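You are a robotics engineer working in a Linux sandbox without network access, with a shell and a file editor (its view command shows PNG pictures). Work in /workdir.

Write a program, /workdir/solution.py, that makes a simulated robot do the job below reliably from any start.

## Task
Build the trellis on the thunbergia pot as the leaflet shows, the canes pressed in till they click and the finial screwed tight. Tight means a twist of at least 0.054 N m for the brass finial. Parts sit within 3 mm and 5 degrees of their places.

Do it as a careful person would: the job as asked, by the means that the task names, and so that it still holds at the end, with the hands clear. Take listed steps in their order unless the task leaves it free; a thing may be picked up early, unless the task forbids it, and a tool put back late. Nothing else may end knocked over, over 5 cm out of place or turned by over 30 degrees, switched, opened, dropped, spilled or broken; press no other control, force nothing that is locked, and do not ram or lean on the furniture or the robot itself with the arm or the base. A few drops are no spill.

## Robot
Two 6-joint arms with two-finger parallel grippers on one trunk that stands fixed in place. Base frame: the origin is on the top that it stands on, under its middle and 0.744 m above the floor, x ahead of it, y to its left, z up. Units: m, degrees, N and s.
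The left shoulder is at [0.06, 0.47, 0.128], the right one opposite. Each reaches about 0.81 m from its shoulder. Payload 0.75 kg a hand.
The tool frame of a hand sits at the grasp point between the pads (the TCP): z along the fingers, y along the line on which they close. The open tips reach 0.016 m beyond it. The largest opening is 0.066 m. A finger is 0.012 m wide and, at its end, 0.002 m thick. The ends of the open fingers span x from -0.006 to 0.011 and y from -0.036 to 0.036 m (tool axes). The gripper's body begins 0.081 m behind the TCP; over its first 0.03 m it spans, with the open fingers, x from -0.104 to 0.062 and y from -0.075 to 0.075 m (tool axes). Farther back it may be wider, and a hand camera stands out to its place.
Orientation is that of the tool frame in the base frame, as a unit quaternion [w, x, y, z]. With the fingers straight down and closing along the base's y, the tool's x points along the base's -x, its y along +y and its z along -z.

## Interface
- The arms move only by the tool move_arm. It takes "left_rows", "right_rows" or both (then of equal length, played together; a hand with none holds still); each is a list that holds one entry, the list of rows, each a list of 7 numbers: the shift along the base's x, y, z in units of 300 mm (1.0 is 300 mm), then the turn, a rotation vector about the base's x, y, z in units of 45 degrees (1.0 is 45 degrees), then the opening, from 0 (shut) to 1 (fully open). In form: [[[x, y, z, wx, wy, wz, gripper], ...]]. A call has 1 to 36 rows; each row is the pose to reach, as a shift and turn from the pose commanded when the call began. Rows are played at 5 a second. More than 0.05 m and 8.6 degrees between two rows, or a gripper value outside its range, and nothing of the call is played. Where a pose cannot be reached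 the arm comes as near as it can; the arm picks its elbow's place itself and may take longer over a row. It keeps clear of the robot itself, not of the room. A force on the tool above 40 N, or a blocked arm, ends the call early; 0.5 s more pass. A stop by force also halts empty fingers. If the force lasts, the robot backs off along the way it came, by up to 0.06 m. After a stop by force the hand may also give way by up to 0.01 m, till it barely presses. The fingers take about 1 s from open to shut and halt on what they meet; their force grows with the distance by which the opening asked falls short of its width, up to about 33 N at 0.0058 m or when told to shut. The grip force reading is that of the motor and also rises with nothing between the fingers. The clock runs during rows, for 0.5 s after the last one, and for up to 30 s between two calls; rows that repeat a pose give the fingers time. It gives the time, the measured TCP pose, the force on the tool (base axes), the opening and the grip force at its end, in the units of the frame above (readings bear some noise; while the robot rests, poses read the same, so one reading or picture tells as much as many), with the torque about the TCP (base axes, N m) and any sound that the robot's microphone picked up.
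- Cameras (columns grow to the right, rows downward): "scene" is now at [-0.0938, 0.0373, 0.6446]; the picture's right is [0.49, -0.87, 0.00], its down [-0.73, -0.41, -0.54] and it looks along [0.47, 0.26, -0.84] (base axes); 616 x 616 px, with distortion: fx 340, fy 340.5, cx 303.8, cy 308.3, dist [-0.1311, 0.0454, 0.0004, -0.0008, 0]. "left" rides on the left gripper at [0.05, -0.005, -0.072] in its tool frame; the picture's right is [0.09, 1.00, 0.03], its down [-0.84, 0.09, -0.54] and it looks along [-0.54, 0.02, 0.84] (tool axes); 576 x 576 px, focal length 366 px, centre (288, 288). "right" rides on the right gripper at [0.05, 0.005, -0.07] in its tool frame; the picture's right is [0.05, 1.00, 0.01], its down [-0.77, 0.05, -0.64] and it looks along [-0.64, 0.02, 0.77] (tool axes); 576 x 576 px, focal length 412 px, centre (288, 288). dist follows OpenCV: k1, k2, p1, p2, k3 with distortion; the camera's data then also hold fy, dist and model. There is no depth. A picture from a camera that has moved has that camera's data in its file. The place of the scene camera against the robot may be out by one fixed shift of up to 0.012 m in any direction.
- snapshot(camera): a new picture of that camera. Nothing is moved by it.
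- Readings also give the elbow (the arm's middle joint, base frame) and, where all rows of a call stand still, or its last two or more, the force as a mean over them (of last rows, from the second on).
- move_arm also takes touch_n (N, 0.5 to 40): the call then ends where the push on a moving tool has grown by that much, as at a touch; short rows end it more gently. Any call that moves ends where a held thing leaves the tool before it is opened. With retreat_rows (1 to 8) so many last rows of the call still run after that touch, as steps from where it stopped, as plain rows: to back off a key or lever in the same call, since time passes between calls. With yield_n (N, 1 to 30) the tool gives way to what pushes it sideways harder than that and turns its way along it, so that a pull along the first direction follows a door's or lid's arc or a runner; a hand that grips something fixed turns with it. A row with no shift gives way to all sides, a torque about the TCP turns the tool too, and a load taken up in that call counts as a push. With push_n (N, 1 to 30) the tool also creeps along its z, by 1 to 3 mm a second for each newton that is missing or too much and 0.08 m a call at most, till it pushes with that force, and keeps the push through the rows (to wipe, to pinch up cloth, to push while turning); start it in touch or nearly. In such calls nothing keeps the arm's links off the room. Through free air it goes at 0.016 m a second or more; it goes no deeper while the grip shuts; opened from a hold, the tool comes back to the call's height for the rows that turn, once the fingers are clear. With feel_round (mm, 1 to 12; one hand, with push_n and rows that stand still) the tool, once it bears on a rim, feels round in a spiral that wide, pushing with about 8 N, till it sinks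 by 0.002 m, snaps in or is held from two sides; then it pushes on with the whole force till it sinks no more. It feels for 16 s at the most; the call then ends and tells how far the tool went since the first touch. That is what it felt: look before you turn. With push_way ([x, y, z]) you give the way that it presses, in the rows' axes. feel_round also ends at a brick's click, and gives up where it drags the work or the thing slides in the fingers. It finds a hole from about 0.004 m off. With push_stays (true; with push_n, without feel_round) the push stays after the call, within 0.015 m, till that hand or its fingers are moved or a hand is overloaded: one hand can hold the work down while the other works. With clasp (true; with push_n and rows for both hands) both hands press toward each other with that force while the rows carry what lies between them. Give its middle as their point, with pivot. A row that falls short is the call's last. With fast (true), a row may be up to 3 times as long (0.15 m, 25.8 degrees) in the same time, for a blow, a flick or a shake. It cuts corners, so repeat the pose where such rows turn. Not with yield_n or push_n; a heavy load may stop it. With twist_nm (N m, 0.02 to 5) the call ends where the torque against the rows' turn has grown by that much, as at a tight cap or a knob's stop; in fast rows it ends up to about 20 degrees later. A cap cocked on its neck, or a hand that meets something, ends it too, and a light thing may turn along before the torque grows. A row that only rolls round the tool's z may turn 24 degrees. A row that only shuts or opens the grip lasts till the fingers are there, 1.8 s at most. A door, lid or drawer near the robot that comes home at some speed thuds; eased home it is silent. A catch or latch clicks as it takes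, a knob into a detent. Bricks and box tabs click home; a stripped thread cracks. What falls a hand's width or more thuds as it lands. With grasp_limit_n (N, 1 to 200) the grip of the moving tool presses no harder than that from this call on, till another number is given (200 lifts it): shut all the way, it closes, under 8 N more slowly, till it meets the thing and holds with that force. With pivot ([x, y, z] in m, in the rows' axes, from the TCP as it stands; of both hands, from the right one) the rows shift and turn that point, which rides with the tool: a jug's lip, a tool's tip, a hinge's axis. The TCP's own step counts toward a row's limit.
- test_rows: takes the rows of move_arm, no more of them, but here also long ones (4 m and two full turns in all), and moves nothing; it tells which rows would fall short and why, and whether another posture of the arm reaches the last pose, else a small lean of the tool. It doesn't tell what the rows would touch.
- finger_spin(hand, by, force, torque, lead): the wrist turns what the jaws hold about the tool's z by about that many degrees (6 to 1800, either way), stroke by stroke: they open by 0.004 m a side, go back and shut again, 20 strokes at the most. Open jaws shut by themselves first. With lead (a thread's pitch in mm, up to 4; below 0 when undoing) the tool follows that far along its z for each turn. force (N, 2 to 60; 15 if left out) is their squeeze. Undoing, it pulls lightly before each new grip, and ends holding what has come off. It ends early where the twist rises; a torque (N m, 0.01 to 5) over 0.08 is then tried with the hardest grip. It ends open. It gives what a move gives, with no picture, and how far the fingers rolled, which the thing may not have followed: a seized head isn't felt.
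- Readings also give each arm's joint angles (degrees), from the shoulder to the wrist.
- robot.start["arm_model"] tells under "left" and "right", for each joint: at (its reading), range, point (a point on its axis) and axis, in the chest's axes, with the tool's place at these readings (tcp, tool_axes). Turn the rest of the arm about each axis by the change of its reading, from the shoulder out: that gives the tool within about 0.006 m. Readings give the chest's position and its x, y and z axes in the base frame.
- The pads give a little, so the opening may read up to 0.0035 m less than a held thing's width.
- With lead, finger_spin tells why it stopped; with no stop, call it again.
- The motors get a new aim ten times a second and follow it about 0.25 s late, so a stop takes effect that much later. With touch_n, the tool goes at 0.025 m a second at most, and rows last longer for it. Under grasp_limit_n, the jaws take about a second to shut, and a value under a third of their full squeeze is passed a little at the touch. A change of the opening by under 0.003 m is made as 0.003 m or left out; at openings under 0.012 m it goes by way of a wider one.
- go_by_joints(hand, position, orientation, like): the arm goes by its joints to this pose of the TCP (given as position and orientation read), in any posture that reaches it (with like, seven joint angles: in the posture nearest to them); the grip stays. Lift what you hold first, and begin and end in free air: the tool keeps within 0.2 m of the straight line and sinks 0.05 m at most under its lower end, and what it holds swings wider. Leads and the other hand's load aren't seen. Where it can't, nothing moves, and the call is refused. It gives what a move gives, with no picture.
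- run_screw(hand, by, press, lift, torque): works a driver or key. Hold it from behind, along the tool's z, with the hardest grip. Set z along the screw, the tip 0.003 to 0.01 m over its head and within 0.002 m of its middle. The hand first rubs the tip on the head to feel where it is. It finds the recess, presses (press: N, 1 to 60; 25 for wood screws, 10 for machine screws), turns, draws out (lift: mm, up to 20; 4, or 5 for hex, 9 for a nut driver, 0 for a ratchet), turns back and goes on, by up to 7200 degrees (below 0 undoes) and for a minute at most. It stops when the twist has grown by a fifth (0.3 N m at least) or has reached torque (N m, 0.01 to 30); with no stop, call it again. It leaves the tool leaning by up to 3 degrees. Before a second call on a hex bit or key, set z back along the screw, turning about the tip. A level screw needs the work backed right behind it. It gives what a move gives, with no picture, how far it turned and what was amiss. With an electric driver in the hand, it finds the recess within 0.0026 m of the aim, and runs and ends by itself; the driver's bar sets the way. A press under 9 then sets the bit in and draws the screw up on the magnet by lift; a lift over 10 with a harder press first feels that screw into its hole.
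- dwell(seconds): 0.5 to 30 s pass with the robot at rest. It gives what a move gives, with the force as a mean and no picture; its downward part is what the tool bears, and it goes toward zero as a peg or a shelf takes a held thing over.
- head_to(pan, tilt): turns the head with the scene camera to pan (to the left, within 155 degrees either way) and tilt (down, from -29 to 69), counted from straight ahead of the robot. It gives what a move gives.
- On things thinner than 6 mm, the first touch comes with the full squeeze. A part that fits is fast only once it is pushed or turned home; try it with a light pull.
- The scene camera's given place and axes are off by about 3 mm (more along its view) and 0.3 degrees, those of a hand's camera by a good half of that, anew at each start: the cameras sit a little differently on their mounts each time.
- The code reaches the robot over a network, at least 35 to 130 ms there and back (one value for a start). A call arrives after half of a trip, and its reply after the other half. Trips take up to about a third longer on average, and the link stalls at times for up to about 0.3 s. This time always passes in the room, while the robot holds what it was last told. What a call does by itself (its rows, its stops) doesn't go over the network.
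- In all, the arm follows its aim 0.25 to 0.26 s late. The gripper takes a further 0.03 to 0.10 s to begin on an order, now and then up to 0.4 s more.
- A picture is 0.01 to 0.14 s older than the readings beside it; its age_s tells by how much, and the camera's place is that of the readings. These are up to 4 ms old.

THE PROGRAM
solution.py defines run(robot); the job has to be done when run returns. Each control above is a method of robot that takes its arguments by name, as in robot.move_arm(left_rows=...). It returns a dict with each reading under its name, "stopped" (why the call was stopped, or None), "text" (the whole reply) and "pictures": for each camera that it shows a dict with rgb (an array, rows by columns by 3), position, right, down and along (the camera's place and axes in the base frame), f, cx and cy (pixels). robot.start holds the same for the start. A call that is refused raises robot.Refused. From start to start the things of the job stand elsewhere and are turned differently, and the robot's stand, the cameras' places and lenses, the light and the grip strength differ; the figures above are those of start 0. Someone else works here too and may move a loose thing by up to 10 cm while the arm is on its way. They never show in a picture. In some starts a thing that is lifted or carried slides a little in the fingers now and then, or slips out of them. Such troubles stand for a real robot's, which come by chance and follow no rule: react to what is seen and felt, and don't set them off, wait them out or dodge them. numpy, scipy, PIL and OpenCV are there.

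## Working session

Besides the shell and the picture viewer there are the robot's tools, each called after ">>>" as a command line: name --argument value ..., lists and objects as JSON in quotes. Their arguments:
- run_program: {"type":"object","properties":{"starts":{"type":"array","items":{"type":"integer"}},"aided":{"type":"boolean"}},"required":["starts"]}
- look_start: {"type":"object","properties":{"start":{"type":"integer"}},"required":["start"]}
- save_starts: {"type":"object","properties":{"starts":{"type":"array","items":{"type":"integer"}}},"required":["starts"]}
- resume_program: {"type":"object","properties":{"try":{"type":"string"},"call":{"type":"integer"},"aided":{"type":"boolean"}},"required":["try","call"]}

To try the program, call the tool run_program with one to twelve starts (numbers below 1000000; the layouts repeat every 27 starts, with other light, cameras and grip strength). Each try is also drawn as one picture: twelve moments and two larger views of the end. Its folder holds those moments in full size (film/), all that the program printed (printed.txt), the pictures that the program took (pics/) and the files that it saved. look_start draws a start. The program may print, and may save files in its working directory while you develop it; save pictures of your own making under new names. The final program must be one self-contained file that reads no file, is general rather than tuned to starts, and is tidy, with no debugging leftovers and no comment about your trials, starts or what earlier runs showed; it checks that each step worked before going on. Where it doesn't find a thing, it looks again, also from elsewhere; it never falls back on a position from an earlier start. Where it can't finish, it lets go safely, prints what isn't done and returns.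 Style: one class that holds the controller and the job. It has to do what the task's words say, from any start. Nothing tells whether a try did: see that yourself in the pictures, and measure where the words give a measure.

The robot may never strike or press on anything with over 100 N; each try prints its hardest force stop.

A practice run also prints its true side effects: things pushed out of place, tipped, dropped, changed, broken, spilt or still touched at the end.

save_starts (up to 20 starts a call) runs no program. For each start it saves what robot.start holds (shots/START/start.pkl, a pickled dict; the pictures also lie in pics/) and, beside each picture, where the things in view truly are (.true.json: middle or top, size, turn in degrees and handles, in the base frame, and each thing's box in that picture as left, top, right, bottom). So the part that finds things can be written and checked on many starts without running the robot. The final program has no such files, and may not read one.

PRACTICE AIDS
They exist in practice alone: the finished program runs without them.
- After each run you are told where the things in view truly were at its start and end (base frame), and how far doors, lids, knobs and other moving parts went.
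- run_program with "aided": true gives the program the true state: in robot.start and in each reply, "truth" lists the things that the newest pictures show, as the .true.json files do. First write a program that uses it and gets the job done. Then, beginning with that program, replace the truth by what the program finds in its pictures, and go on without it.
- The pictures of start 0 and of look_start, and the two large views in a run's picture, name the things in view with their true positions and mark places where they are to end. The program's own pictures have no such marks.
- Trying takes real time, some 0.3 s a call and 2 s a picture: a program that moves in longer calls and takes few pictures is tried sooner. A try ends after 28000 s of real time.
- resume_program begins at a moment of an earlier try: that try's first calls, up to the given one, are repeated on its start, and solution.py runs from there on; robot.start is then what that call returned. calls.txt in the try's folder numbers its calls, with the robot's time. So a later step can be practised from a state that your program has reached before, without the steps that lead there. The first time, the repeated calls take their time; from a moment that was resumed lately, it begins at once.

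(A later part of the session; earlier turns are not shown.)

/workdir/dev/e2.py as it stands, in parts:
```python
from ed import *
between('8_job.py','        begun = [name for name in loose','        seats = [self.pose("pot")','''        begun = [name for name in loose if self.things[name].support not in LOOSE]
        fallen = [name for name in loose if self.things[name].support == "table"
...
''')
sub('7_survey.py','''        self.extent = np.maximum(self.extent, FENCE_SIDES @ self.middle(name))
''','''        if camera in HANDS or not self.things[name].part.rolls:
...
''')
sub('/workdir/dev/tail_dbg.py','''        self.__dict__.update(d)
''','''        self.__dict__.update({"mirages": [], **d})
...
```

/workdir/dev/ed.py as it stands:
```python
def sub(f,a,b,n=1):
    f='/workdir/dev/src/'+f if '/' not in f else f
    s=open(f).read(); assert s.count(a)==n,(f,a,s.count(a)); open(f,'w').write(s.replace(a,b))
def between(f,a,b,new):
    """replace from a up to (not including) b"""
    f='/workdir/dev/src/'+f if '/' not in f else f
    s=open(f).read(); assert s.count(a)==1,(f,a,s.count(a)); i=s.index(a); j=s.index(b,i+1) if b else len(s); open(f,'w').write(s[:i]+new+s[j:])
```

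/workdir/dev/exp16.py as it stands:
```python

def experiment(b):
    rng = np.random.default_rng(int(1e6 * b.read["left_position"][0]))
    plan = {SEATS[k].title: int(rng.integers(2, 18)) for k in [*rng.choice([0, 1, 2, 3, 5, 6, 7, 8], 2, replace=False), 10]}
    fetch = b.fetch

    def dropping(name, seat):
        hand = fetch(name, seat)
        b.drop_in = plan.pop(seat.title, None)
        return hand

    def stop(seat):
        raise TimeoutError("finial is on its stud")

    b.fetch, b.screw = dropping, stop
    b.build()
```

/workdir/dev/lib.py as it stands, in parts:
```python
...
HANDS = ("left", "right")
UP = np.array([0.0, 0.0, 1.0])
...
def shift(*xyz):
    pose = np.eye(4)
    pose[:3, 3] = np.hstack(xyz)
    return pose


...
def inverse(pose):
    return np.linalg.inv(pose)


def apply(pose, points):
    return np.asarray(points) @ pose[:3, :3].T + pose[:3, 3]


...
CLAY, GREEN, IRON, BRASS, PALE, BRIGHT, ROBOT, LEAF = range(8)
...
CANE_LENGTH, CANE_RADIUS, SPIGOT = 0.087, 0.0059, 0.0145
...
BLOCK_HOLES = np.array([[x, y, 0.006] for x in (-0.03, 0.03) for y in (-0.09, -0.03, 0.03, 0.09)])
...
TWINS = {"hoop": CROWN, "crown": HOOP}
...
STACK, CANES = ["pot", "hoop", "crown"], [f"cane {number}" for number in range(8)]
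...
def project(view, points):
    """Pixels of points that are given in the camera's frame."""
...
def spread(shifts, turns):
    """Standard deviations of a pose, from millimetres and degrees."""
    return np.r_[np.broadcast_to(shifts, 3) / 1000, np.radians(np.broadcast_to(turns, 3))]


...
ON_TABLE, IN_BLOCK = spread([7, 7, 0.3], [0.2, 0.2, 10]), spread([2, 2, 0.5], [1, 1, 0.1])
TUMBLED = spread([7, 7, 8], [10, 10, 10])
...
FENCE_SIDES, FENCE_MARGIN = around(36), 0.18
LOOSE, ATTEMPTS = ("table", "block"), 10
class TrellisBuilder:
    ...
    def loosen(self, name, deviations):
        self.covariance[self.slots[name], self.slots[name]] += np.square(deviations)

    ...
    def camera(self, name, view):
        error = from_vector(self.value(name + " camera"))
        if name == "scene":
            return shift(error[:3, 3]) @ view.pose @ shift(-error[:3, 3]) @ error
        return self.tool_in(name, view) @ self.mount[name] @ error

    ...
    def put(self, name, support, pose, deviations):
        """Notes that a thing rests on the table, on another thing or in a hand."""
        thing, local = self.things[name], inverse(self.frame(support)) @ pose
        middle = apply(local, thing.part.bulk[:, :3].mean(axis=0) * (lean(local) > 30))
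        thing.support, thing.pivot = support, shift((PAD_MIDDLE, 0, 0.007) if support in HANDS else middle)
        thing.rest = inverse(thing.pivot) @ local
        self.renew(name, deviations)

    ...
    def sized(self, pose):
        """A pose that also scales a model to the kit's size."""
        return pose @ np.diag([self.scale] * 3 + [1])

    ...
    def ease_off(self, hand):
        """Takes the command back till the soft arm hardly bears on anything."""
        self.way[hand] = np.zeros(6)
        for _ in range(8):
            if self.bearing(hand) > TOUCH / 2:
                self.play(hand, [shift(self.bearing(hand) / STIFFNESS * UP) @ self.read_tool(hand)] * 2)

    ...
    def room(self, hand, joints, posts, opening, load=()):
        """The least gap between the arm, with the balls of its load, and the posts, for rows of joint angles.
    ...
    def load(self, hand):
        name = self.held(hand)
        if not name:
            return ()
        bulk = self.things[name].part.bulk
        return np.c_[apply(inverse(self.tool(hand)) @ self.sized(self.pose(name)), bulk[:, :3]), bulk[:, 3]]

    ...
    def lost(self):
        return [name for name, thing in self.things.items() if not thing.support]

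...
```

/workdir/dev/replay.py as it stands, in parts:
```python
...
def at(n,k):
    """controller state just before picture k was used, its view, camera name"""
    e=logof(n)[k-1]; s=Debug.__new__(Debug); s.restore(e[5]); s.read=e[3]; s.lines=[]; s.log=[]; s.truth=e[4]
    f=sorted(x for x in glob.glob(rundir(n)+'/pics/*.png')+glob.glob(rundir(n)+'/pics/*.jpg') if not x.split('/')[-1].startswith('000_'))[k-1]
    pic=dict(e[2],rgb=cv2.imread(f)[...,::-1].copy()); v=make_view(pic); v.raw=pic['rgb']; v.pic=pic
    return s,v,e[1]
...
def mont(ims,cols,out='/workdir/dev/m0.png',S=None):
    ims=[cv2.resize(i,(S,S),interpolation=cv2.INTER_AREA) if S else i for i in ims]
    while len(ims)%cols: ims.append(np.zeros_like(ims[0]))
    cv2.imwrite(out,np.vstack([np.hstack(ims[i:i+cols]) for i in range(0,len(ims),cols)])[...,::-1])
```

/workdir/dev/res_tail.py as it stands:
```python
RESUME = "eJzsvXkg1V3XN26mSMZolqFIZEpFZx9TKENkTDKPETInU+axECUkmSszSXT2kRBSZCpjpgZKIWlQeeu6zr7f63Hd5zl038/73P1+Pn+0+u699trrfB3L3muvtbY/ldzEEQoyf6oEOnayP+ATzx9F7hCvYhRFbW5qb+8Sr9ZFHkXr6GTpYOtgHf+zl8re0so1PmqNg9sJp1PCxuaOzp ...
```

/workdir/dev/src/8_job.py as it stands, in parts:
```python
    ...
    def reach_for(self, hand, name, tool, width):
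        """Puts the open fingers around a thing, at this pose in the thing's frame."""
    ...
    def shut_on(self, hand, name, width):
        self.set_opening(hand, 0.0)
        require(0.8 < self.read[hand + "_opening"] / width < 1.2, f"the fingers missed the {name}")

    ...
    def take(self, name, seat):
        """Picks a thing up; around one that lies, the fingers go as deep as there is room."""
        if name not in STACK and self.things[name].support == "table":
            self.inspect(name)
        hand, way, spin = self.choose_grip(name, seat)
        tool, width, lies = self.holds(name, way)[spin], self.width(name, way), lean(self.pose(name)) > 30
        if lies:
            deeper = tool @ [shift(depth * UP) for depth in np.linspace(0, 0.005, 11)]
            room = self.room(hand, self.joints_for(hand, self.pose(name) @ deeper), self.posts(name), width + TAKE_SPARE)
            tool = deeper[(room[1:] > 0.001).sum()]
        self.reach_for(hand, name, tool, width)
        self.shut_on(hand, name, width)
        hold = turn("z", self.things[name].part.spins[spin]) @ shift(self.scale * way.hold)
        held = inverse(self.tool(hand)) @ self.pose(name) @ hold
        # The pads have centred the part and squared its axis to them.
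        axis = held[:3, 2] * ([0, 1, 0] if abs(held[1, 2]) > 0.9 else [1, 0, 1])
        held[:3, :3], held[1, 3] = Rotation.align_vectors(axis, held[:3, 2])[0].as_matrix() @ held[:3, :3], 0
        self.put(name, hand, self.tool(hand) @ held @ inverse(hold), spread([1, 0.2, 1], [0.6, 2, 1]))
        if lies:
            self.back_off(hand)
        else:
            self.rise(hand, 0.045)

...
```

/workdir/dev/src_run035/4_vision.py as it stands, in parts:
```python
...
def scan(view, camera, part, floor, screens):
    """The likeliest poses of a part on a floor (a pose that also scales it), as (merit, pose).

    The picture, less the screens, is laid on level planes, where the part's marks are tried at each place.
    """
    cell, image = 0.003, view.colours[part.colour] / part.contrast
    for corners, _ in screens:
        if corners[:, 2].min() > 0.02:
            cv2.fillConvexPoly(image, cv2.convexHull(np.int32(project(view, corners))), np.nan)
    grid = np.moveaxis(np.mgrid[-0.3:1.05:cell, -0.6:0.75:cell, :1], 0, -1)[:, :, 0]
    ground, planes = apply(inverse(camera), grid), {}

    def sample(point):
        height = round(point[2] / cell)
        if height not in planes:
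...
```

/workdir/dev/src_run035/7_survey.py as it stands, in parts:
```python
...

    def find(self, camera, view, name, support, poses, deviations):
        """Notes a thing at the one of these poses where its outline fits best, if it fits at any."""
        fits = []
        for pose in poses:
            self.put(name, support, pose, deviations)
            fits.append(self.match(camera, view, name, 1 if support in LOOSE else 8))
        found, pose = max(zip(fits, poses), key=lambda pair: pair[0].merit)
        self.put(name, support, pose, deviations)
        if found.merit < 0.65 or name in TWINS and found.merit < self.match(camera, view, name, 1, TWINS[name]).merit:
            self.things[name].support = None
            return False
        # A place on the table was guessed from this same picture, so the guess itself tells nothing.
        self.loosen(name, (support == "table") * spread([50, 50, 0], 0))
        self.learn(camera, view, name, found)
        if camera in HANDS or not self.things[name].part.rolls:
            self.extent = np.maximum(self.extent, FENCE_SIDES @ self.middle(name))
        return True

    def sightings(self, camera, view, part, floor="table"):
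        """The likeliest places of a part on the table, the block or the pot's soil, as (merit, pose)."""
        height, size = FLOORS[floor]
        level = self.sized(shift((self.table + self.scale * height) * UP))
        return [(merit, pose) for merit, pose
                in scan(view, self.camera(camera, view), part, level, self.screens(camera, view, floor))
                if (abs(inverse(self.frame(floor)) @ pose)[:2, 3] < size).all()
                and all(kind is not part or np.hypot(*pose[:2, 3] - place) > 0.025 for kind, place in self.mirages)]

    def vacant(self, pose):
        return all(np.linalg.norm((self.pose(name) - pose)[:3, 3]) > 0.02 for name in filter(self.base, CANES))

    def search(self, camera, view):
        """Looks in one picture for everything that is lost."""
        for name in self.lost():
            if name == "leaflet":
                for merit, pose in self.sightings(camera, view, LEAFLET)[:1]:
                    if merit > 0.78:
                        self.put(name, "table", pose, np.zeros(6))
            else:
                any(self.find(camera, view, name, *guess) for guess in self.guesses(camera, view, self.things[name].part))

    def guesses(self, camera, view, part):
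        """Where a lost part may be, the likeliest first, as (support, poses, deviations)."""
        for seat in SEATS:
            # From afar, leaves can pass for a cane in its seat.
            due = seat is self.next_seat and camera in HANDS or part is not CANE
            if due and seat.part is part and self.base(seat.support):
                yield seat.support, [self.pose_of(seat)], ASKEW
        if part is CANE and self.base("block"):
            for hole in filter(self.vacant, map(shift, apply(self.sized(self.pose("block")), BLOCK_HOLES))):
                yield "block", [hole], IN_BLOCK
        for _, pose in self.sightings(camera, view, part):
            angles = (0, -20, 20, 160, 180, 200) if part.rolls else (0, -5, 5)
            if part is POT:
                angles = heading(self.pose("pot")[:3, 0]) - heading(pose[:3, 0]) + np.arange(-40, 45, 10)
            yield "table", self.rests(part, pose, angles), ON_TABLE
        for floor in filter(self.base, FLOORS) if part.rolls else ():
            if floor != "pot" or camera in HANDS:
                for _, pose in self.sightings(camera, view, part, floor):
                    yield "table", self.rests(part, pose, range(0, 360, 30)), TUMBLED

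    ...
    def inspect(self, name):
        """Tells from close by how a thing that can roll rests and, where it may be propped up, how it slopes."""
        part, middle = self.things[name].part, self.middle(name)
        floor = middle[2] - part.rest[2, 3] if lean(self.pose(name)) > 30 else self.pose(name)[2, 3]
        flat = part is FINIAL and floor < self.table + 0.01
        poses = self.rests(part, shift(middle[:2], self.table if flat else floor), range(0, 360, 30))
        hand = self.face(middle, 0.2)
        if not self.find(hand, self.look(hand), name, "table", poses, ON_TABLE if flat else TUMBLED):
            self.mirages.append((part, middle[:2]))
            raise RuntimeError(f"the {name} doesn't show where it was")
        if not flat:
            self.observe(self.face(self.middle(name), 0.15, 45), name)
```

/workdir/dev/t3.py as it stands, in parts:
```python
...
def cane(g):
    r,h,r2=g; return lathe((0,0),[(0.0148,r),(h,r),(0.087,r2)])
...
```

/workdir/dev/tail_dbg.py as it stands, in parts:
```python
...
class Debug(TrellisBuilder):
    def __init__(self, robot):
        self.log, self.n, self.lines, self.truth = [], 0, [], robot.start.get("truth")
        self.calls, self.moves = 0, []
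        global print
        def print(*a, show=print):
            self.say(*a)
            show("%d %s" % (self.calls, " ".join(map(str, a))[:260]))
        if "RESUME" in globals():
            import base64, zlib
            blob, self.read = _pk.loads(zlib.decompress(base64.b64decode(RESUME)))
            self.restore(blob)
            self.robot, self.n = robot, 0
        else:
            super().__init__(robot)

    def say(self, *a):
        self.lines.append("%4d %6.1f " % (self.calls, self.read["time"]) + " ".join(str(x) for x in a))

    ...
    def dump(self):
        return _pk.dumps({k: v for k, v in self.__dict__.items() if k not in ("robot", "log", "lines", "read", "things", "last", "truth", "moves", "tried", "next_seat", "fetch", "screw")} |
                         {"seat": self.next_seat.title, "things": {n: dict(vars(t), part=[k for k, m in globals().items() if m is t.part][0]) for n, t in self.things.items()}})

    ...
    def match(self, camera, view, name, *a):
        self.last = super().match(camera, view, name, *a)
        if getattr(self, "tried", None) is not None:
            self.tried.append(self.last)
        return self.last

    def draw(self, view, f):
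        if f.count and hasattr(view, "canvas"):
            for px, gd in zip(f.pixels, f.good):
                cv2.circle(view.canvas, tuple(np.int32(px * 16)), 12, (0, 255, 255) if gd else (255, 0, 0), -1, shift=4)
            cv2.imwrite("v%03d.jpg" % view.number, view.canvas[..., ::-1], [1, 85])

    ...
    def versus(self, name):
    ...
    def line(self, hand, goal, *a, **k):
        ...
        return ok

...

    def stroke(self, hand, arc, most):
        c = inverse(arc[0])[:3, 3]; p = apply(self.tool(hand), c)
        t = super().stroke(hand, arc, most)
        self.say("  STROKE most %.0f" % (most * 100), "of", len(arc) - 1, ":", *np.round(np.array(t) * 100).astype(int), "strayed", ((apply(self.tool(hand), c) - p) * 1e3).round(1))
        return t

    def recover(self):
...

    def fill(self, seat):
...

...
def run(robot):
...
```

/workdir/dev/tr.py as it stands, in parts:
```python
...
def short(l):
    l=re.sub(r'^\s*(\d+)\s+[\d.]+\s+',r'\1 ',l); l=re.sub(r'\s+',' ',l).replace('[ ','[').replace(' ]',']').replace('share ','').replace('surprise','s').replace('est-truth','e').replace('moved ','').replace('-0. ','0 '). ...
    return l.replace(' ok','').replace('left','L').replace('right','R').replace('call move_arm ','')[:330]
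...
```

```bash
cd /workdir/dev; cat > t70.py <<'E'
import glob,re,pickle,numpy as np,sys
for d in sorted(sum([glob.glob('/workdir/runs/%03d_*'%int(r)) for r in sys.argv[1:]],[])):
    T=open(d+'/trace.txt').read().split('\n'); L=pickle.load(open(d+'/log.pkl','rb')); out=[]
    calls=[pickle.loads(e[5])['calls'] for e in L]
    for l in T:
        if 'INJECTED' in l and 'cane' in l:
            c=int(l.split()[0]); at=np.array(re.findall(r'-?\d+\.',l.split('[')[1]),float); got=None; pot=None
            for e,k in zip(L,calls):
                for t in e[4] or []:
                    if 'pot' in t['name']: pot=np.array(t['centre'])
                if k>c+3 and got is None:
                    for t in e[4] or []:
                        if t['name']=='trellis cane' and t['tilt']>12: got=(np.array(t['centre'])-pot*[1,1,0],t['tilt'],k-c,e[0],e[1][0]); p0=pot
            out.append('%d: from r%.0f z%.0f -> '%(c,np.hypot(*(at-1e3*pot)[:2]),at[2])+('r%.0f z%.0f t%d v%d%s'%(1e3*np.hypot(*got[0][:2]),1e3*got[0][2],got[1],got[3],got[4]) if got else '?'))
    print(d[15:17]+'_'+d.split('start')[1],' | '.join(out))
E
python3 t70.py 34 36
```

```text
34_54 97: from r130 z212 -> r138 z2 t90 v24s | 139: from r61 z181 -> r142 z2 t90 v34l
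34_55 19: from r69 z173 -> r144 z-3 t90 v8s | 61: from r94 z254 -> r145 z-3 t90 v17s
34_56 120: from r78 z178 -> r138 z1 t90 v29s | 247: from r77 z283 -> r138 z1 t90 v61s
34_57 82: from r108 z193 -> r154 z2 t90 v21s | 334: from r186 z184 -> r177 z2 t90 v76s
34_58 60: from r156 z177 -> r197 z26 t90 v16s | 128: from r74 z185 -> r198 z26 t90 v33s
34_59 21: from r71 z173 -> r112 z-3 t90 v8s | 171: from r133 z197 -> r229 z18 t90 v39s
34_61 188: from r184 z206 -> r292 z22 t90 v47s | 286: from r59 z261 -> r126 z2 t90 v67s
34_64 21: from r127 z170 -> r140 z4 t90 v8s | 287: from r145 z264 -> r288 z4 t90 v64s
34_66 108: from r109 z206 -> r187 z17 t90 v26s | 232: from r68 z266 -> r186 z17 t90 v53s
34_68 20: from r207 z149 -> r295 z19 t90 v8s | 403: from r238 z129 -> r280 z-2 t90 v90s
34_74 
34_76 71: from r89 z181 -> r174 z1 t90 v18s
36_100 34: from r133 z176 -> r187 z20 t90 v13s | 138: from r42 z275 -> r161 z-1 t90 v32s
36_89 223: from r91 z258 -> r98 z1 t90 v56s | 355: from r116 z247 -> r139 z1 t90 v87s
36_90 32: from r84 z258 -> r62 z69 t90 v13s | 405: from r156 z336 -> r130 z-1 t90 v106s
36_91 59: from r26 z276 -> r274 z4 t90 v18s | 310: from r132 z263 -> r155 z4 t90 v78s
36_92 162: from r183 z202 -> r259 z21 t90 v43s | 337: from r65 z258 -> r116 z1 t90 v82s
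36_93 96: from r85 z208 -> r99 z52 t21 v26s | 170: from r66 z184 -> r46 z66 t90 v44s
36_94 199: from r40 z285 -> r49 z108 t180 v51s
36_95 62: from r69 z337 -> r176 z-2 t90 v18s | 408: from r99 z254 -> r190 z-2 t90 v87s
36_96 101: from r69 z185 -> r469 z294 t22 v38s | 309: from r217 z239 -> r196 z23 t90 v83s
36_97 129: from r69 z173 -> r48 z68 t90 v34s
36_98 88: from r107 z213 -> r98 z2 t90 v26s | 273: from r62 z263 -> ?
36_99 115: from r175 z162 -> r168 z20 t90 v31s | 228: from r124 z216 -> r123 z-2 t90 v57s
```

```bash
cd /workdir/dev; python3 tr.py 36_91 312-395 | cut -c1-170 | grep -v "no merit\|head_to\|RECOVER\|STEP" | head -44
```

```text
312 opening 9.0 -> 10.0 0.1
313 settle [0.6 2.5 0.3]
315 v078 scene find cane 0 table merit 0.89 n 54 [237 143 4] | e [2.5 -0.6 -0.3] lean 90.0/90
315 travel L [221 142 108] tilt 15 q [70 9 103 -13 76 120]
318 v079 L find cane 0 table merit 0.86 n 109 [216 179 4] | e [1.3 -1.7 2.2] lean 90.7/90
318 travel L [154 151 74] tilt 45 q [96 13 116 -42 77 132]
320 v080 L cane 0 0.78/0.80/0.79 n 87 s 1 [2.8 -0.2 0.3 -0.2 -0.7 -0.4] | e [1.7 -1 0.1] lean 89.9/90
320 travel L [319 226 45] tilt 50 q [24 31 97 35 93 -144]
324 v081 L cane 0 0.80/0.73/0.61 n 76 s 2 [0.9 0 2.4 0.8 -0.2 -0.4] | e [3.1 0.5 -0.3] lean 89.8/90
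325 settle [-0.7 0.1 -0.3]
327 v082 L cane 0 0.78/0.80/0.79 n 54 s 1 [0.5 -0.3 0 0 0 1] | e [3.3 0.4 -0.7] lean 89.8/90
330 settle [2.7 0.7 2.6]
331 opening 0.0 -> 10.3 33.0
332 settle [-3.7 2 -4.4]
333 v083 L cane 0 0.86/0.56/0.73 n 33 s 6 [2.5 0 -1.4 -0.2 -2.7 0.4] | e [9 2.4 -0.1] lean 88.7/91
333 travel L [500 392 54] tilt 53 q [-11 31 95 55 78 -125]
335 settle [-0.7 0 -0.8]
336 {'push_n': 4} | F [0.5, 0.5, 4.6]
339 opening 19.3 -> 19.4 0.1
340 settle [-2.9 -1.4 -9]
340 travel L [500 374 118] tilt 0 q [12 20 84 1 78 -78]
342 v084 L find cane 0 table merit 0.94 n 107 [457 350 4] | e [2.9 -0.8 -1.5] lean 88.9/90
342 travel L [500 449 70] tilt 45 q [-16 29 91 45 80 -122]
344 v085 L cane 0 0.65/0.83/0.86 n 75 s 1 [-0.5 0 0 0.2 1.5 1.6] | e [3 -0.7 -2.8] lean 90.0/90
344 travel L [482 411 58] tilt 32 q [-6 14 112 42 50 94]
347 v086 L cane 0 0.85/0.79/0.87 n 91 s 1 [-1 -0.3 0 -0.1 0 -0.7] | e [3.2 -0.6 -2.1] lean 90.0/90
348 settle [0.5 0.9 2.9]
350 v087 L cane 0 0.88/0.90 n 139 s 1 [0.3 -0.1 0 0.1 0.2 0.9] | e [3.3 -0.6 -2.5] lean 90.1/90
353 settle [0.8 -1.3 0.6] [-0.7 1.6 -1.6] [0.3 -0.3 -0.1]
354 {} STOPPED stopped in row 1 (L hand): the force on the tool passed its limit at 40 N (the readings are from after the stop); the commanded pose is now the measured on
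354 Setback with the fourth cane in the hoop: the L arm was stopped: stopped in row 1 (L hand): the force on the tool passed its limit at 40 N (the readings are from afte
355 opening 9.0 -> 10.0 0.1
357 settle [-7.8 0.4 -16.8] [-0.5 0.4 -1]
360 travel L [499 362 116] tilt 0 q [13 20 83 1 78 -61]
362 v089 L find cane 0 table merit 0.88 n 104 [463 339 2] | e [2.6 -1.2 -0.8] lean 89.2/90
362 travel L [476 442 71] tilt 45 q [-17 19 108 52 67 -119]
364 v090 L cane 0 0.82/0.74/0.77 n 73 s 1 [-0.3 -0.4 -0.1 0.2 1.1 1.5] | e [2.8 -1.3 -1.6] lean 90.2/90
364 travel L [476 412 50] tilt 46 q [-11 14 122 69 47 -109]
366 v091 L cane 0 0.83/0.86 n 64 s 1 [-0.1 -0.2 1.2 -0.1 -0.1 4.3] | e [2.8 -0.2 -1.3] lean 90.1/90
367 settle [0.7 0.7 2.1]
369 v092 L cane 0 0.81/0.83/0.85 n 51 s 1 [0.3 -0.7 -1.2 0.3 0.1 -1.3] | e [3.6 -1.2 -1.8] lean 90.2/90
373 settle [-0.3 0.6 1.9]
374 opening 0.0 -> 0.0 25.5
374 Setback with the fourth cane in the hoop: the fingers missed the cane 0
```

```bash
cd /workdir/dev; python3 tr.py 36_92 371-430 | cut -c1-200 | grep -v "no merit\|head_to\|RECOVER\|STEP" | head -40
```

```text
371 opening 66.0 -> 66.0 0.0
372 settle [1 1.7 -0.4]
375 travel L [160 95 168] tilt 0 q [75 7 93 -2 81 87]
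378 v092 L find cane 0 table merit 0.83 n 67 [164 107 -2] | e [0.4 -1.8 -0.9] lean 85.2/90
378 travel R [144 46 93] tilt 30 q [90 23 90 -32 46 61]
383 v093 R cane 0 0.64/0.71/0.79 n 69 s 8 [0.6 -4.1 -5.1 -5.4 -6.4 1.6] | e [4.3 0.7 5.7] lean 80.9/90
383 travel R [178 80 64] tilt 25 q [82 32 78 -15 46 69]
385 v094 R cane 0 0.78/0.80/0.82 n 96 s 9 [2 2.5 3.2 4 0.9 2] | e [-0.3 0.3 4.3] lean 81.8/90
387 settle [0.3 -1.9 -1.3] [0.3 0.9 1.2]
389 v095 R cane 0 0.56/0.66/0.70 n 92 s 11 [3.5 -0.8 -12.9 1.9 3.5 4.8] | e [5.8 4.5 1.4] lean 82.9/90
391 settle [-3.9 0.6 5.6]
391 Setback with the fourth cane in the hoop: the R hand doesn't get to its aim
392 opening 33.2 -> 33.2 0.0
394 settle [4.4 -4.2 -16.9] [-0.2 -0.3 -0.4]
398 travel L [159 96 172] tilt 0 q [75 6 93 -2 81 87]
401 v097 L find cane 0 table merit 0.89 n 73 [163 108 2] | e [-2.1 -2.6 2.1] lean 87.7/90
401 travel L [145 90 115] tilt 15 q [85 11 99 -17 74 102]
403 v098 L cane 0 0.78/0.77/0.77 n 75 s 1 [0.3 0.1 0.1 -0.2 -0.8 -2.5] | e [-2.1 -2.8 2.4] lean 86.9/90
403 travel L [174 92 59] tilt 27 q [86 21 100 -28 73 113]
405 v099 L cane 0 0.61/0.66/0.72 n 80 s 10 [6.1 -0.8 -11.8 -1.2 -4.3 2.9] | e [7.4 0.9 2.2] lean 86.6/90
406 settle [-0.1 -1.4 -2.1]
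408 v100 L cane 0 0.64/0.74/0.76 n 110 s 4 [2.6 0 4.6 -0.1 0 0.2] | e [3.8 -0.6 2] lean 86.6/90
409 {} STOPPED stopped in row 4 (L hand): the force on the tool passed its limit at 46 N (the readings are from after the stop); the commanded pose is now the measured one | F [-2.4, 1.0, 6.9]
409 settle
409 Setback with the fourth cane in the hoop: the L arm was stopped: stopped in row 4 (L hand): the force on the tool passed its limit at 46 N (the readings are from after the stop); the commanded pos
410 opening 33.2 -> 33.2 0.1
411 settle [0.7 1.2 -3.1]
414 travel R [203 55 107] tilt 15 q [75 30 71 0 63 -16]
417 v102 R find cane 0 table merit 0.86 n 93 [163 107 2] | e [-1.7 -0.4 -0.4] lean 90.2/90
417 travel R [202 49 113] tilt 15 q [75 29 72 0 63 -16]
419 v103 R cane 0 0.85/0.85/0.87 n 90 s 0 [-0.1 0.2 0.2 -0.2 -0.2 -1.6] | e [-1.7 -0.7 -0.2] lean 90.0/90
419 travel R [170 93 57] tilt 30 q [90 40 67 -35 60 84]
421 v104 R cane 0 0.69/0.67/0.71 n 86 s 0 [0.5 -0.5 0 0.2 -0.5 0.1] | e [-1.8 -0.1 -0.2] lean 89.5/90
422 settle [-0.3 -0.4 -0.5]
424 v105 R cane 0 0.64/0.63/0.69 n 99 s 1 [0.1 -0.3 -0.2 0 0 -3.3] | e [-1.6 0.1 -0.3] lean 89.5/90
426 settle [-0.7 0.7 0.6] [-0.5 0.4 0.8]
427 opening 0.0 -> 9.6 32.9
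428 settle [1 -2.7 -4.2]
429 v106 R cane 0 0.96 n 89 s 2 [-0.1 0.1 1 -0.3 0.2 0.2] | e [-3 -0.4 0.4] lean 89.6/90
429 travel R [245 139 241] tilt 60 q [64 31 61 49 50 116]
```

```bash
cd /workdir/dev; cat resume.py; cat > e3.py <<'E'
from ed import *
between('8_job.py','        if lies:\n            deeper','        self.shut_on(hand, name, width)\n        hold','''        self.reach_for(hand, name, tool, width)
        if lies:
            self.line(hand, shift(-0.0045 * UP) @ self.pose(name) @ tool)
            self.ease_off(hand)
''')
sub('8_job.py','the fingers go as deep as there is room.','the fingertips go down to what it lies on.')
between('7_survey.py','    def vacant(','    def search(','''    def vacant(self, pose):
        """Whether no known cane has this pose (which also scales it), either way round."""
        middle = apply(pose, CANE_LENGTH / 2 * UP)
        return all(np.linalg.norm(self.middle(name) - middle) > 0.02 for name in filter(self.base, CANES))

''')
sub('7_survey.py','''            for hole in filter(self.vacant, map(shift, apply(self.sized(self.pose("block")), BLOCK_HOLES))):
''','''            for hole in filter(self.vacant, map(shift, apply(self.sized(self.pose("block")), BLOCK_HOLES))):
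''')
between('7_survey.py','        fits = []\n','        # A place on the table','''        thing, fits = self.things[name], []
        for pose in poses:
            self.put(name, support, pose, deviations)
            fits.append(self.match(camera, view, name, 1 if support in LOOSE else 8))
        found, pose = max(zip(fits, poses), key=lambda pair: pair[0].merit)
        self.put(name, support, pose, deviations)
        rival = self.match(camera, view, name, 1, TWINS[name]).merit if name in TWINS else 0
        thing.support = None
        if (found.merit < max(0.65, rival) or camera in HANDS and found.count < 22
                or name in CANES and not self.vacant(self.sized(self.camera(camera, view)) @ found.pose)):
            return False
        thing.support = support
''')
sub('7_survey.py','not self.things[name].part.rolls:','not thing.part.rolls:')
sub('7_survey.py','has this pose (which also scales it), either','has this pose, either')
E
python3 e3.py; ./build.sh tail_dbg.py; python3 vx.py 3 400 36_97:34 36_97:38 36_93:44 36_90:13 36_94:51 36_100:150
```

```text
"""resume.py RUN K -> writes res_tail.py (state at picture K) and prints the call number"""
import sys,pickle,glob,base64,zlib
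_r=sys.argv[1].split('_'); run=glob.glob('/workdir/runs/%03d_*%s'%(int(_r[0]),'start'+_r[1] if _r[1:] else ''))[0]; e=pickle.load(open(run+'/log.pkl','rb'))[int(sys.argv[2])-1]
open('res_tail.py','w').write('\n\nRESUME = "%s"\n'%base64.b64encode(zlib.compress(pickle.dumps((e[5],e[3])))).decode())
print(run.split('/')[-1],'call',pickle.loads(e[5])['calls'])
```

View /workdir/dev/m0.png

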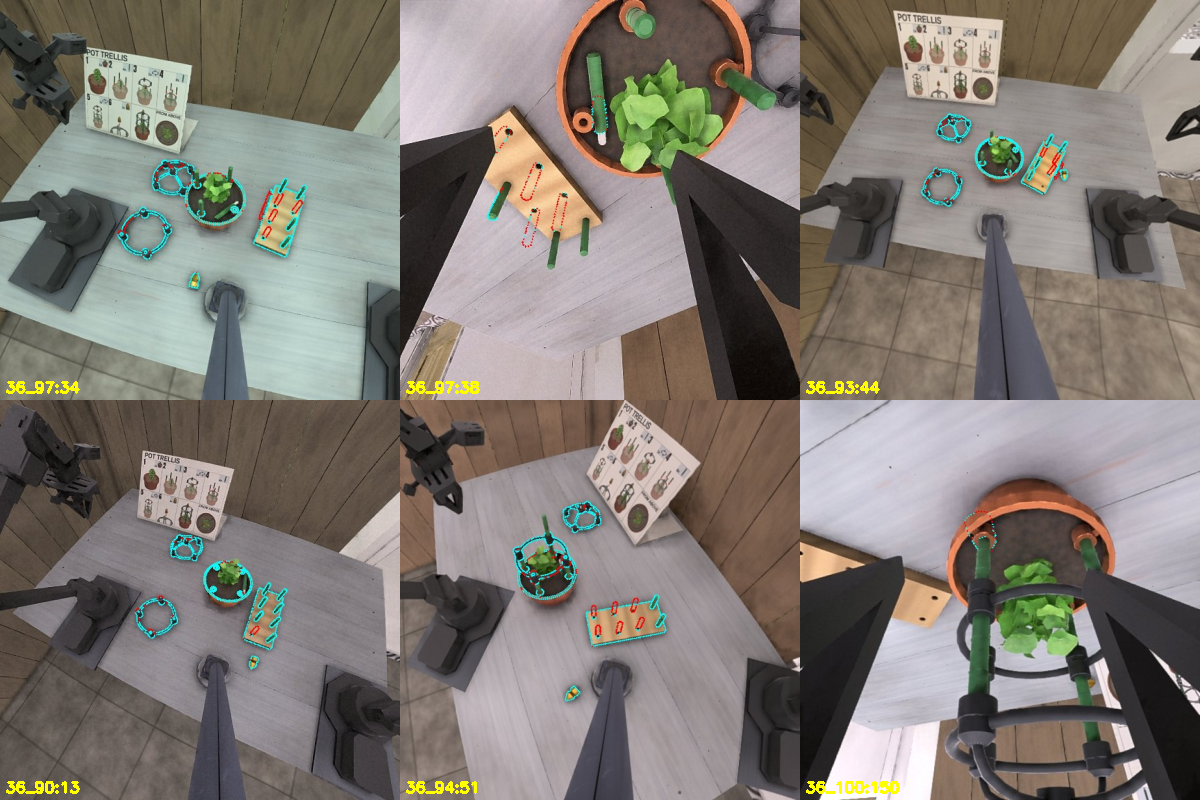

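```bash
cd /workdir/dev; python3 tr.py 36_90 33-100 | cut -c1-120 | grep "find\|Setb" | grep -v "block no" | head -12; python3 tr.py 36_93 171-200 | cut -c1-120 | grep "find\|Setb" | grep -v "block no" | head; cat > t71.py <<'E'
from replay import *
import time
for a in sys.argv[1:]:
    R,k=a.split(':'); b,v,c=at(R,int(k)); t=time.process_time(); lost=b.lost(); b.search(c,v)
    print(a,c,lost,'%.0fs'%(time.process_time()-t)); [print('   ',l[24:].replace('est-truth','e')) for l in b.lines if 'block no' not in l]
E
export OMP_NUM_THREADS=1; python3 t71.py 36_97:38 36_90:17 36_93:48
```

```text
33 Setback with the first cane in the pot: the cane 7 slipped out of the L hand
38 v013 scene find cane 7 table merit 0.80 n 29 [191 -51 19] | e [1.4 -0.8 12.7] lean 10.4/0
40 v014 R find cane 7 table merit 0.84 n 51 [181 -79 19] | e [2.1 -2.1 4.8] lean 1.8/0
99 Setback with the second cane in the pot: the cane 6 doesn't show where it was
171 Setback with the fourth cane in the pot: the cane 3 slipped out of the R hand
175 v044 scene find cane 3 table no merit 0.43 n 12 [191 -225 18] 
175 v044 scene find cane 3 table no merit 0.40 n 18 [220 -243 18] 
177 v045 scene find cane 3 table no merit 0.37 n 17 [220 -243 18] 
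179 v046 scene find cane 3 table no merit 0.42 n 23 [223 -243 18] 
179 v046 scene find cane 3 table no merit 0.43 n 25 [212 -234 18] 
179 v046 scene find cane 3 table no merit 0.38 n 20 [278 -144 18] 
181 v047 scene find cane 3 table no merit 0.51 n 18 [265 -267 18] 
181 v047 scene find cane 3 table no merit 0.37 n 19 [146 -201 18] 
183 v048 R find cane 3 pot no merit 0.64 n 27 [276 -71 62] 
36_97:38 left ['cane 1'] 6s
    e 1 0.0 0.0 0.0
    find cane 1 pot no merit 0.62 n 37 [228.  46.  64.] 
    find cane 1 table no merit 0.71 n 22 [ 274. -189.   21.] 
    find cane 1 table no merit 0.78 n 24 [ 284. -179.   21.] 
    e 1 28.5 4.6 89.9
    e 1 27.4 4.6 89.9
    e 1 14.0 -1.5 0.1
    find cane 1 table ok merit 0.90 n 82 [257.  34.  68.] | e [ 6.  -1.2 -0.8] lean 88.3/90
36_90:17 right [] 0s
36_93:48 right ['cane 3'] 1s
    e 3 0.0 0.0 0.0
     find cane 3 pot ok merit 0.69 n 30 [276. -71.  62.] | e [-0.1  4.5 34.3] lean 11.4/90
```

```bash
cd /workdir/dev; cat > e4.py <<'E'
from ed import *
between('7_survey.py','    def find(','    def sightings(','''    def find(self, camera, view, name, guesses):
        """Notes a thing where its outline fits best, if it fits at all; guesses are (support, poses, deviations)."""
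        thing, merit, best = self.things[name], 0.65, None
        for support, poses, deviations in guesses:
            for pose in poses:
                self.put(name, support, pose, deviations)
                found = self.match(camera, view, name, 1 if support in LOOSE else 8)
                if found.merit > merit and not self.mistaken(camera, view, name, found):
                    merit, best = found.merit, (found, support, pose, deviations)
                thing.support = None
            if merit > 0.75:
                break
        if best:
            self.put(name, *best[1:])
            # A place on the table was guessed from this same picture, so the guess itself tells nothing.
            self.loosen(name, (thing.support == "table") * spread([50, 50, 0], 0))
            self.learn(camera, view, name, best[0])
            if camera in HANDS or not thing.part.rolls:
                self.extent = np.maximum(self.extent, FENCE_SIDES @ self.middle(name))
        return bool(best)

    def mistaken(self, camera, view, name, found):
        """Whether a fit rests on a mere scrap of outline, on a part that looks alike or on another cane."""
        return (camera in HANDS and found.count < 22
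                or name in TWINS and self.match(camera, view, name, 1, TWINS[name]).merit > found.merit
                or name in CANES and self.occupied(self.sized(self.camera(camera, view)) @ found.pose, name))

    def occupied(self, pose, name):
        """Whether a cane other than this one is known to have this pose, either way round."""
        return any(np.linalg.norm(self.middle(other) - apply(pose, CANE_LENGTH / 2 * UP)) < 0.02
                   for other in filter(self.base, CANES) if other != name)

''')
between('7_survey.py','    def vacant(','    def search(','')
sub('7_survey.py','any(self.find(camera, view, name, *guess) for guess in self.guesses(camera, view, self.things[name].part))','self.find(camera, view, name, self.guesses(camera, view, name))')
sub('7_survey.py','''    def guesses(self, camera, view, part):
        """Where a lost part may be, the likeliest first, as (support, poses, deviations)."""
''','''    def guesses(self, camera, view, name):
        """Where a lost thing may be, the likeliest first."""
        part = self.things[name].part
''')
sub('7_survey.py','''            for hole in filter(self.vacant, map(shift, apply(self.sized(self.pose("block")), BLOCK_HOLES))):
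                yield "block", [hole], IN_BLOCK
''','''            for hole in map(shift, apply(self.sized(self.pose("block")), BLOCK_HOLES)):
                if not self.occupied(hole, name):
                    yield "block", [hole], IN_BLOCK
''')
sub('7_survey.py','name, "table", poses, ON_TABLE if flat else TUMBLED):','name, [("table", poses, ON_TABLE if flat else TUMBLED)]):')
between('/workdir/dev/tail_dbg.py','    def find(','    def stroke(','''    def find(self, camera, view, name, guesses):
        self.tried, self.learnt = [], None
        ok = super().find(camera, view, name, guesses)
        fs, self.tried = self.tried, None
        if fs:
            f = self.learnt or max(fs, key=lambda f: f.merit)
            self.say("  v%03d" % getattr(view, "number", 0), camera, "find", name, self.things[name].support, "ok" if ok else "no", "merit %.2f n %d of %d" % (f.merit, f.count, len(fs)), *([(self.middle(name) * 1e3).round(), self.versus(name)] if ok else []))
            self.draw(view, f)
        self.learnt = None
        return ok

    def learn(self, camera, view, name, found):
        self.learnt = found
        super().learn(camera, view, name, found)

''')
sub('/workdir/dev/tail_dbg.py','"moves", "tried",','"moves", "tried", "learnt",')
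sub('/workdir/dev/tail_dbg.py','base64.b64decode(RESUME)','base64.b64decode(min(RESUME, key=lambda r: np.abs(np.r_[robot.start["left_position"], robot.start["right_position"], robot.start["time"] / 3000] - r[0]).sum())[1])')
open('/workdir/dev/resume.py','w').write('''"""resume.py RUN:K ... -> writes res_tail.py (states at pictures K) and prints the call numbers"""
import sys,pickle,glob,base64,zlib
out=[]
for a in sys.argv[1:]:
    r,k=a.split(':'); r=r.split('_'); run=glob.glob('/workdir/runs/%03d_*%s'%(int(r[0]),'start'+r[1] if r[1:] else ''))[0]; e=pickle.load(open(run+'/log.pkl','rb'))[int(k)-1]
    out.append(([*e[3]['left_position'],*e[3]['right_position'],e[3]['time']/3000],base64.b64encode(zlib.compress(pickle.dumps((e[5],e[3])))).decode()))
    print(run.split('/')[-1],'call',pickle.loads(e[5])['calls'],'time',e[3]['time'])
open('res_tail.py','w').write('\\n\\nRESUME = %r\\n'%out)
''')
open('/workdir/dev/exp17.py','w').write('''

def experiment(b):
    seat = b.next_seat
    for _ in range(6):
        try:
            b.recover()
            b.fill(b.next_seat)
            if seat.title in b.done:
                print("filled with", b.done[seat.title], "lost", b.lost())
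                break
        except RuntimeError as e:
            print("Setback", e)
''')
E
python3 e4.py; python3 resume.py 36_93:44 36_97:34 36_90:13; ./build.sh tail_dbg.py res_tail.py exp17.py; export OMP_NUM_THREADS=1; python3 t71.py 36_97:38 36_90:13 36_93:48 35_78:1
```

```text
036_start93 call 175 time 363.4
036_start97 call 135 time 270.4
036_start90 call 38 time 103.0
36_97:38 left ['cane 1'] 6s
    e 1 0.0 0.0 0.0
    e 1 28.5 4.6 89.9
    e 1 27.4 4.6 89.9
    e 1 14.0 -1.5 0.1
    find cane 1 table ok merit 0.90 n 82 of 44 [225.  65.  67.] | e [ 6.  -1.2 -0.8] lean 88.3/90
36_90:13 scene ['cane 7'] 4s
     find cane 7 None no merit 0.74 n 17 of 40
36_93:48 right ['cane 3'] 2s
    e 3 0.0 0.0 0.0
     find cane 3 table ok merit 0.88 n 29 of 19 [ 957. -176.   -2.] | e [612.5  36.8 -41.3] lean 90.0/0
35_78:1 scene ['pot', 'block', 'leaflet', 'crown', 'hoop', 'finial', 'cane 0', 'cane 1', 'cane 2', 'cane 3', 'cane 4', 'cane 5', 'cane 6', 'cane 7'] 8s
     find pot table ok merit 0.94 n 299 of 9 [388.  91.  65.] | e [ 5.8 10.4  1.7] lean 0.0/0
     find block table ok merit 0.90 n 143 of 3 [140.  82. -13.] 
     find crown table ok merit 0.96 n 238 of 6 [441. 455.  17.] | e [ 6.  12.1  1.9] lean 0.0/0
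     find hoop table ok merit 0.87 n 238 of 5 [254. 251.  12.] | e [ 5.3 10.9  2.4] lean 0.0/0
     find finial table ok merit 0.90 n 28 of 8 [335. -94.   6.] | e [ 6.8 11.2  2. ] lean 90.0/90
     find cane 0 block ok merit 0.93 n 38 of 1 [155.  -5.  41.] | e [ 5.8 10.1  2.2] lean 0.6/0
     find cane 1 block ok merit 0.93 n 40 of 1 [128.  44.  41.] | e [ 5.5 10.1  2.1] lean 0.8/0
     find cane 2 block ok merit 0.92 n 37 of 1 [101.  94.  41.] | e [ 5.1 10.8  2. ] lean 0.6/0
     find cane 3 block ok merit 0.92 n 37 of 1 [ 74. 143.  41.] | e [ 4.8 10.6  2.1] lean 0.7/0
     find cane 4 block ok merit 0.93 n 38 of 1 [204.  21.  41.] | e [5.7 9.2 2.2] lean 0.5/0
     find cane 5 block ok merit 0.92 n 36 of 1 [177.  70.  41.] | e [5.9 9.4 2.1] lean 0.5/0
     find cane 6 block ok merit 0.92 n 35 of 1 [150. 120.  41.] | e [4.8 9.7 2.1] lean 0.6/0
     find cane 7 block ok merit 0.92 n 36 of 1 [123. 169.  41.] | e [ 5.1 10.3  2.1] lean 0.6/0
```

```bash
cd /workdir/dev; cat > t72.py <<'E'
from replay import *
ims=[]
for a in sys.argv[1:]:
    R,k=a.split(':'); b,v,c=at(R,int(k)); v.canvas=v.raw.copy(); v.number=999; n=b.lost()[0]
    for f in ('table','pot'):
        for m,p in b.sightings(c,v,b.things[n].part,f):
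            px=project(v,apply(inverse(b.camera(c,v)),p[:3,3])); cv2.putText(v.canvas,'%s%.2f'%(f[0],m),tuple(np.int32(px)),0,.5,(255,0,255),1)
    b.search(c,v); ims.append(v.canvas); print(b.lines[-1][24:])
mont(ims,len(ims),S=500)
E
python3 t72.py 36_93:48 36_93:49; rm -f v999.jpg
```

```text
 find cane 3 table ok merit 0.88 n 29 of 19 [ 956. -176.   -2.] | est-truth [611.8  36.9 -41.3] lean 90.0/0Traceback (most recent call last):
  File "/workdir/dev/t72.py", line 4, in <module>
    R,k=a.split(':'); b,v,c=at(R,int(k)); v.canvas=v.raw.copy(); v.number=999; n=b.lost()[0]
                                                                                 ~~~~~~~~^^^
IndexError: list index out of range
```

View /workdir/dev/m0.png

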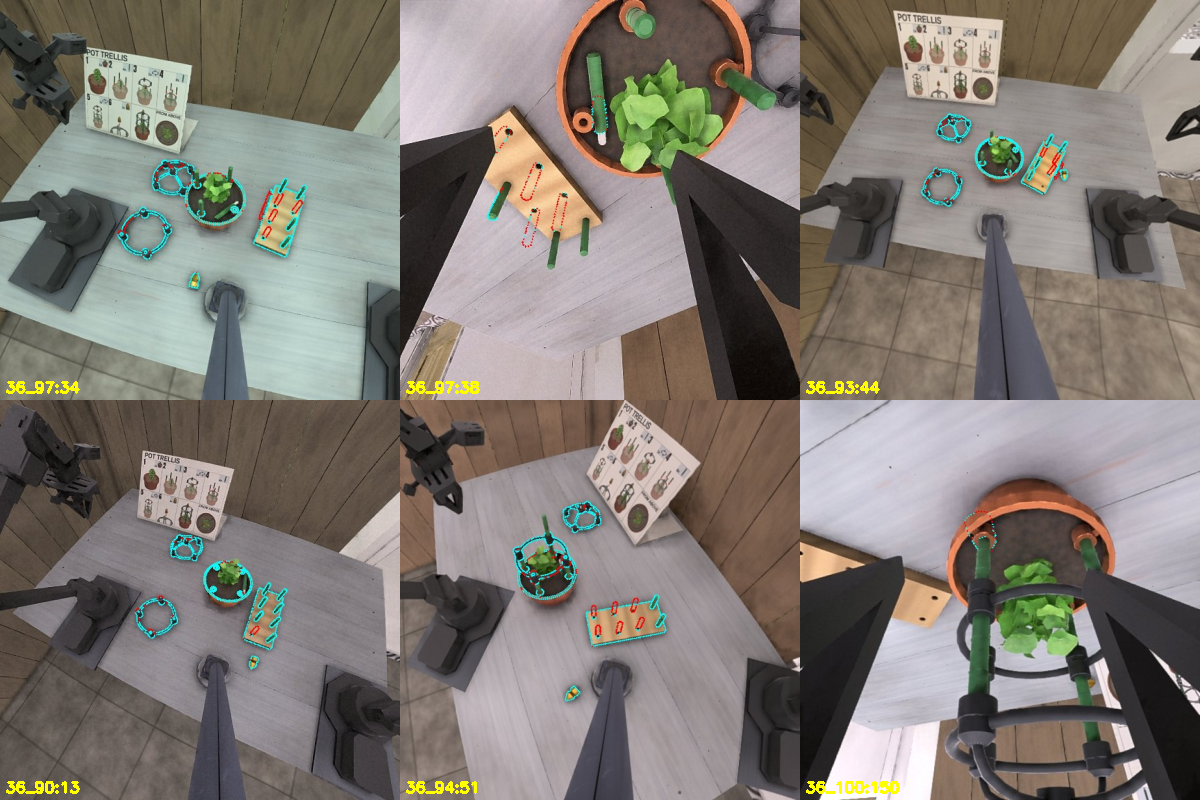

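```bash
cd /workdir/dev; python3 t72.py 36_93:48; rm -f v999.jpg
```

```text
 find cane 3 table ok merit 0.88 n 29 of 19 [ 956. -176.   -2.] | est-truth [611.8  36.9 -41.3] lean 90.0/0
```

View /workdir/dev/m0.png

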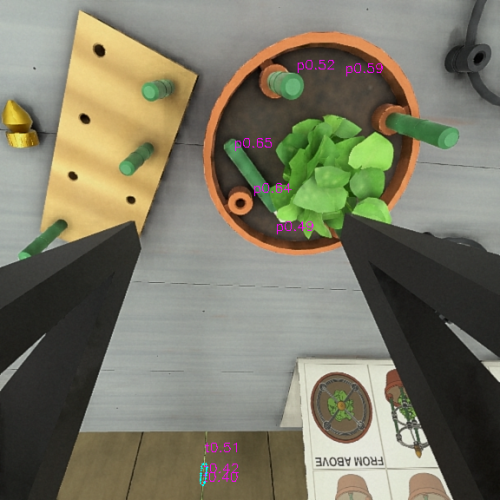

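```bash
cd /workdir/dev; python3 - <<'E'
from ed import *
sub('4_vision.py','''    cell, image = 0.003, view.colours[part.colour] / part.contrast
''','''    cell, image = 0.003, view.colours[part.colour].clip(0 if part.colour == GREEN else -np.inf) / part.contrast
''')
sub('7_survey.py','if camera in HANDS or not thing.part.rolls:','if best[0].pose[2, 3] < 0.4 or not thing.part.rolls:')
E
./build.sh tail_dbg.py res_tail.py exp17.py; export OMP_NUM_THREADS=1; python3 t71.py 36_97:38 36_93:48 34_54:24 34_55:8 34_56:29 34_57:21 34_58:16 34_59:8 34_59:39 34_61:47 34_64:64 34_66:26 34_68:8 36_100:13 36_89:56 36_92:43 36_92:82 36_96:83 36_98:26 36_99:31 | grep -v "^    e " | paste - - | cut -c1-140
```

```text
36_97:38 left ['cane 1'] 3s	    find cane 1 table ok merit 0.87 n 81 of 18 [225.  65.  67.] | e [ 5.9 -1.2 -0.5] lean 88.0/90
36_93:48 right ['cane 3'] 3s	     find cane 3 table ok merit 0.90 n 56 of 18 [262. -56.  68.] | e [ 0.9 -0.3  2.3] lean 91.4/90
34_54:24 scene ['cane 0'] 1s	     find cane 0 table ok merit 0.86 n 44 of 10 [280. 151.   2.] | e [ 4.9  0.4 -0.2] lean 90.0/90
34_55:8 scene ['cane 0'] 1s	     find cane 0 table ok merit 0.85 n 29 of 8 [350. 131.  -2.] | e [-10.6   5.8   1. ] lean 90.0/90
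34_56:29 scene ['cane 5'] 1s	     find cane 5 table ok merit 0.94 n 49 of 11 [247. 197.  -2.] | e [-3.6 -2.6 -3.2] lean 90.0/90
34_57:21 scene ['cane 4'] 1s	     find cane 4 table ok merit 0.89 n 43 of 10 [205. 119.   5.] | e [ 0.2 -0.2  3. ] lean 90.0/90
34_58:16 scene ['cane 3'] 2s	     find cane 3 table ok merit 0.95 n 60 of 15 [116. -22.  21.] | e [-4.2 -6.1 -5.3] lean 91.4/90
34_59:8 scene ['cane 2'] 1s	     find cane 2 None no merit 0.15 n 6 of 1
34_59:39 scene ['cane 1'] 2s	     find cane 1 table ok merit 0.93 n 38 of 18 [ 250. -162.   23.] | e [5.  3.5 4.9] lean 93.9/90
34_61:47 scene ['cane 7'] 2s	     find cane 7 table ok merit 0.92 n 63 of 18 [  99. -206.   21.] | e [ 1.1 -0.1 -1. ] lean 94.6/90
34_64:64 scene ['cane 0'] 1s	     find cane 0 table ok merit 0.92 n 56 of 15 [336.  71.   0.] | e [ 5.   1.4 -3.5] lean 90.0/90
34_66:26 scene ['cane 1'] 2s	     find cane 1 table ok merit 0.87 n 35 of 16 [ 262. -198.   20.] | e [1.6 1.6 2.6] lean 87.7/90
34_68:8 scene ['cane 7'] 2s	     find cane 7 table ok merit 0.88 n 45 of 14 [ 216. -178.   18.] | e [ 2.4  3.4 -0.8] lean 90.7/90
36_100:13 scene ['cane 4'] 2s	     find cane 4 table ok merit 0.92 n 47 of 14 [ 278. -125.   20.] | e [ 0.1 -0.3 -0.3] lean 92.0/90
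36_89:56 scene ['cane 4'] 1s	     find cane 4 table ok merit 0.91 n 51 of 14 [198. 144.   2.] | e [-2.6 -1.8  0.6] lean 90.0/90
36_92:43 scene ['cane 1'] 2s	     find cane 1 table ok merit 0.85 n 49 of 18 [196. -42.  18.] | e [-1.9 -1.4 -3.3] lean 94.1/90
36_92:82 scene ['cane 0'] 1s	     find cane 0 table ok merit 0.86 n 45 of 15 [203. 107.   1.] | e [-1.3 -1.1  0.3] lean 90.0/90
36_96:83 scene ['cane 0'] 2s	     find cane 0 table ok merit 0.94 n 48 of 18 [215. -99.  21.] | e [ 2.6  1.1 -2.3] lean 90.6/90
36_98:26 scene ['cane 1'] 1s	     find cane 1 table ok merit 0.91 n 42 of 10 [161. 155.   2.] | e [-2.5 -3.4  0.4] lean 90.0/90
36_99:31 scene ['cane 3'] 2s	     find cane 3 table ok merit 0.90 n 47 of 17 [156. 104.  20.] | e [ 6.8 -3.4 -0.4] lean 91.4/90
```

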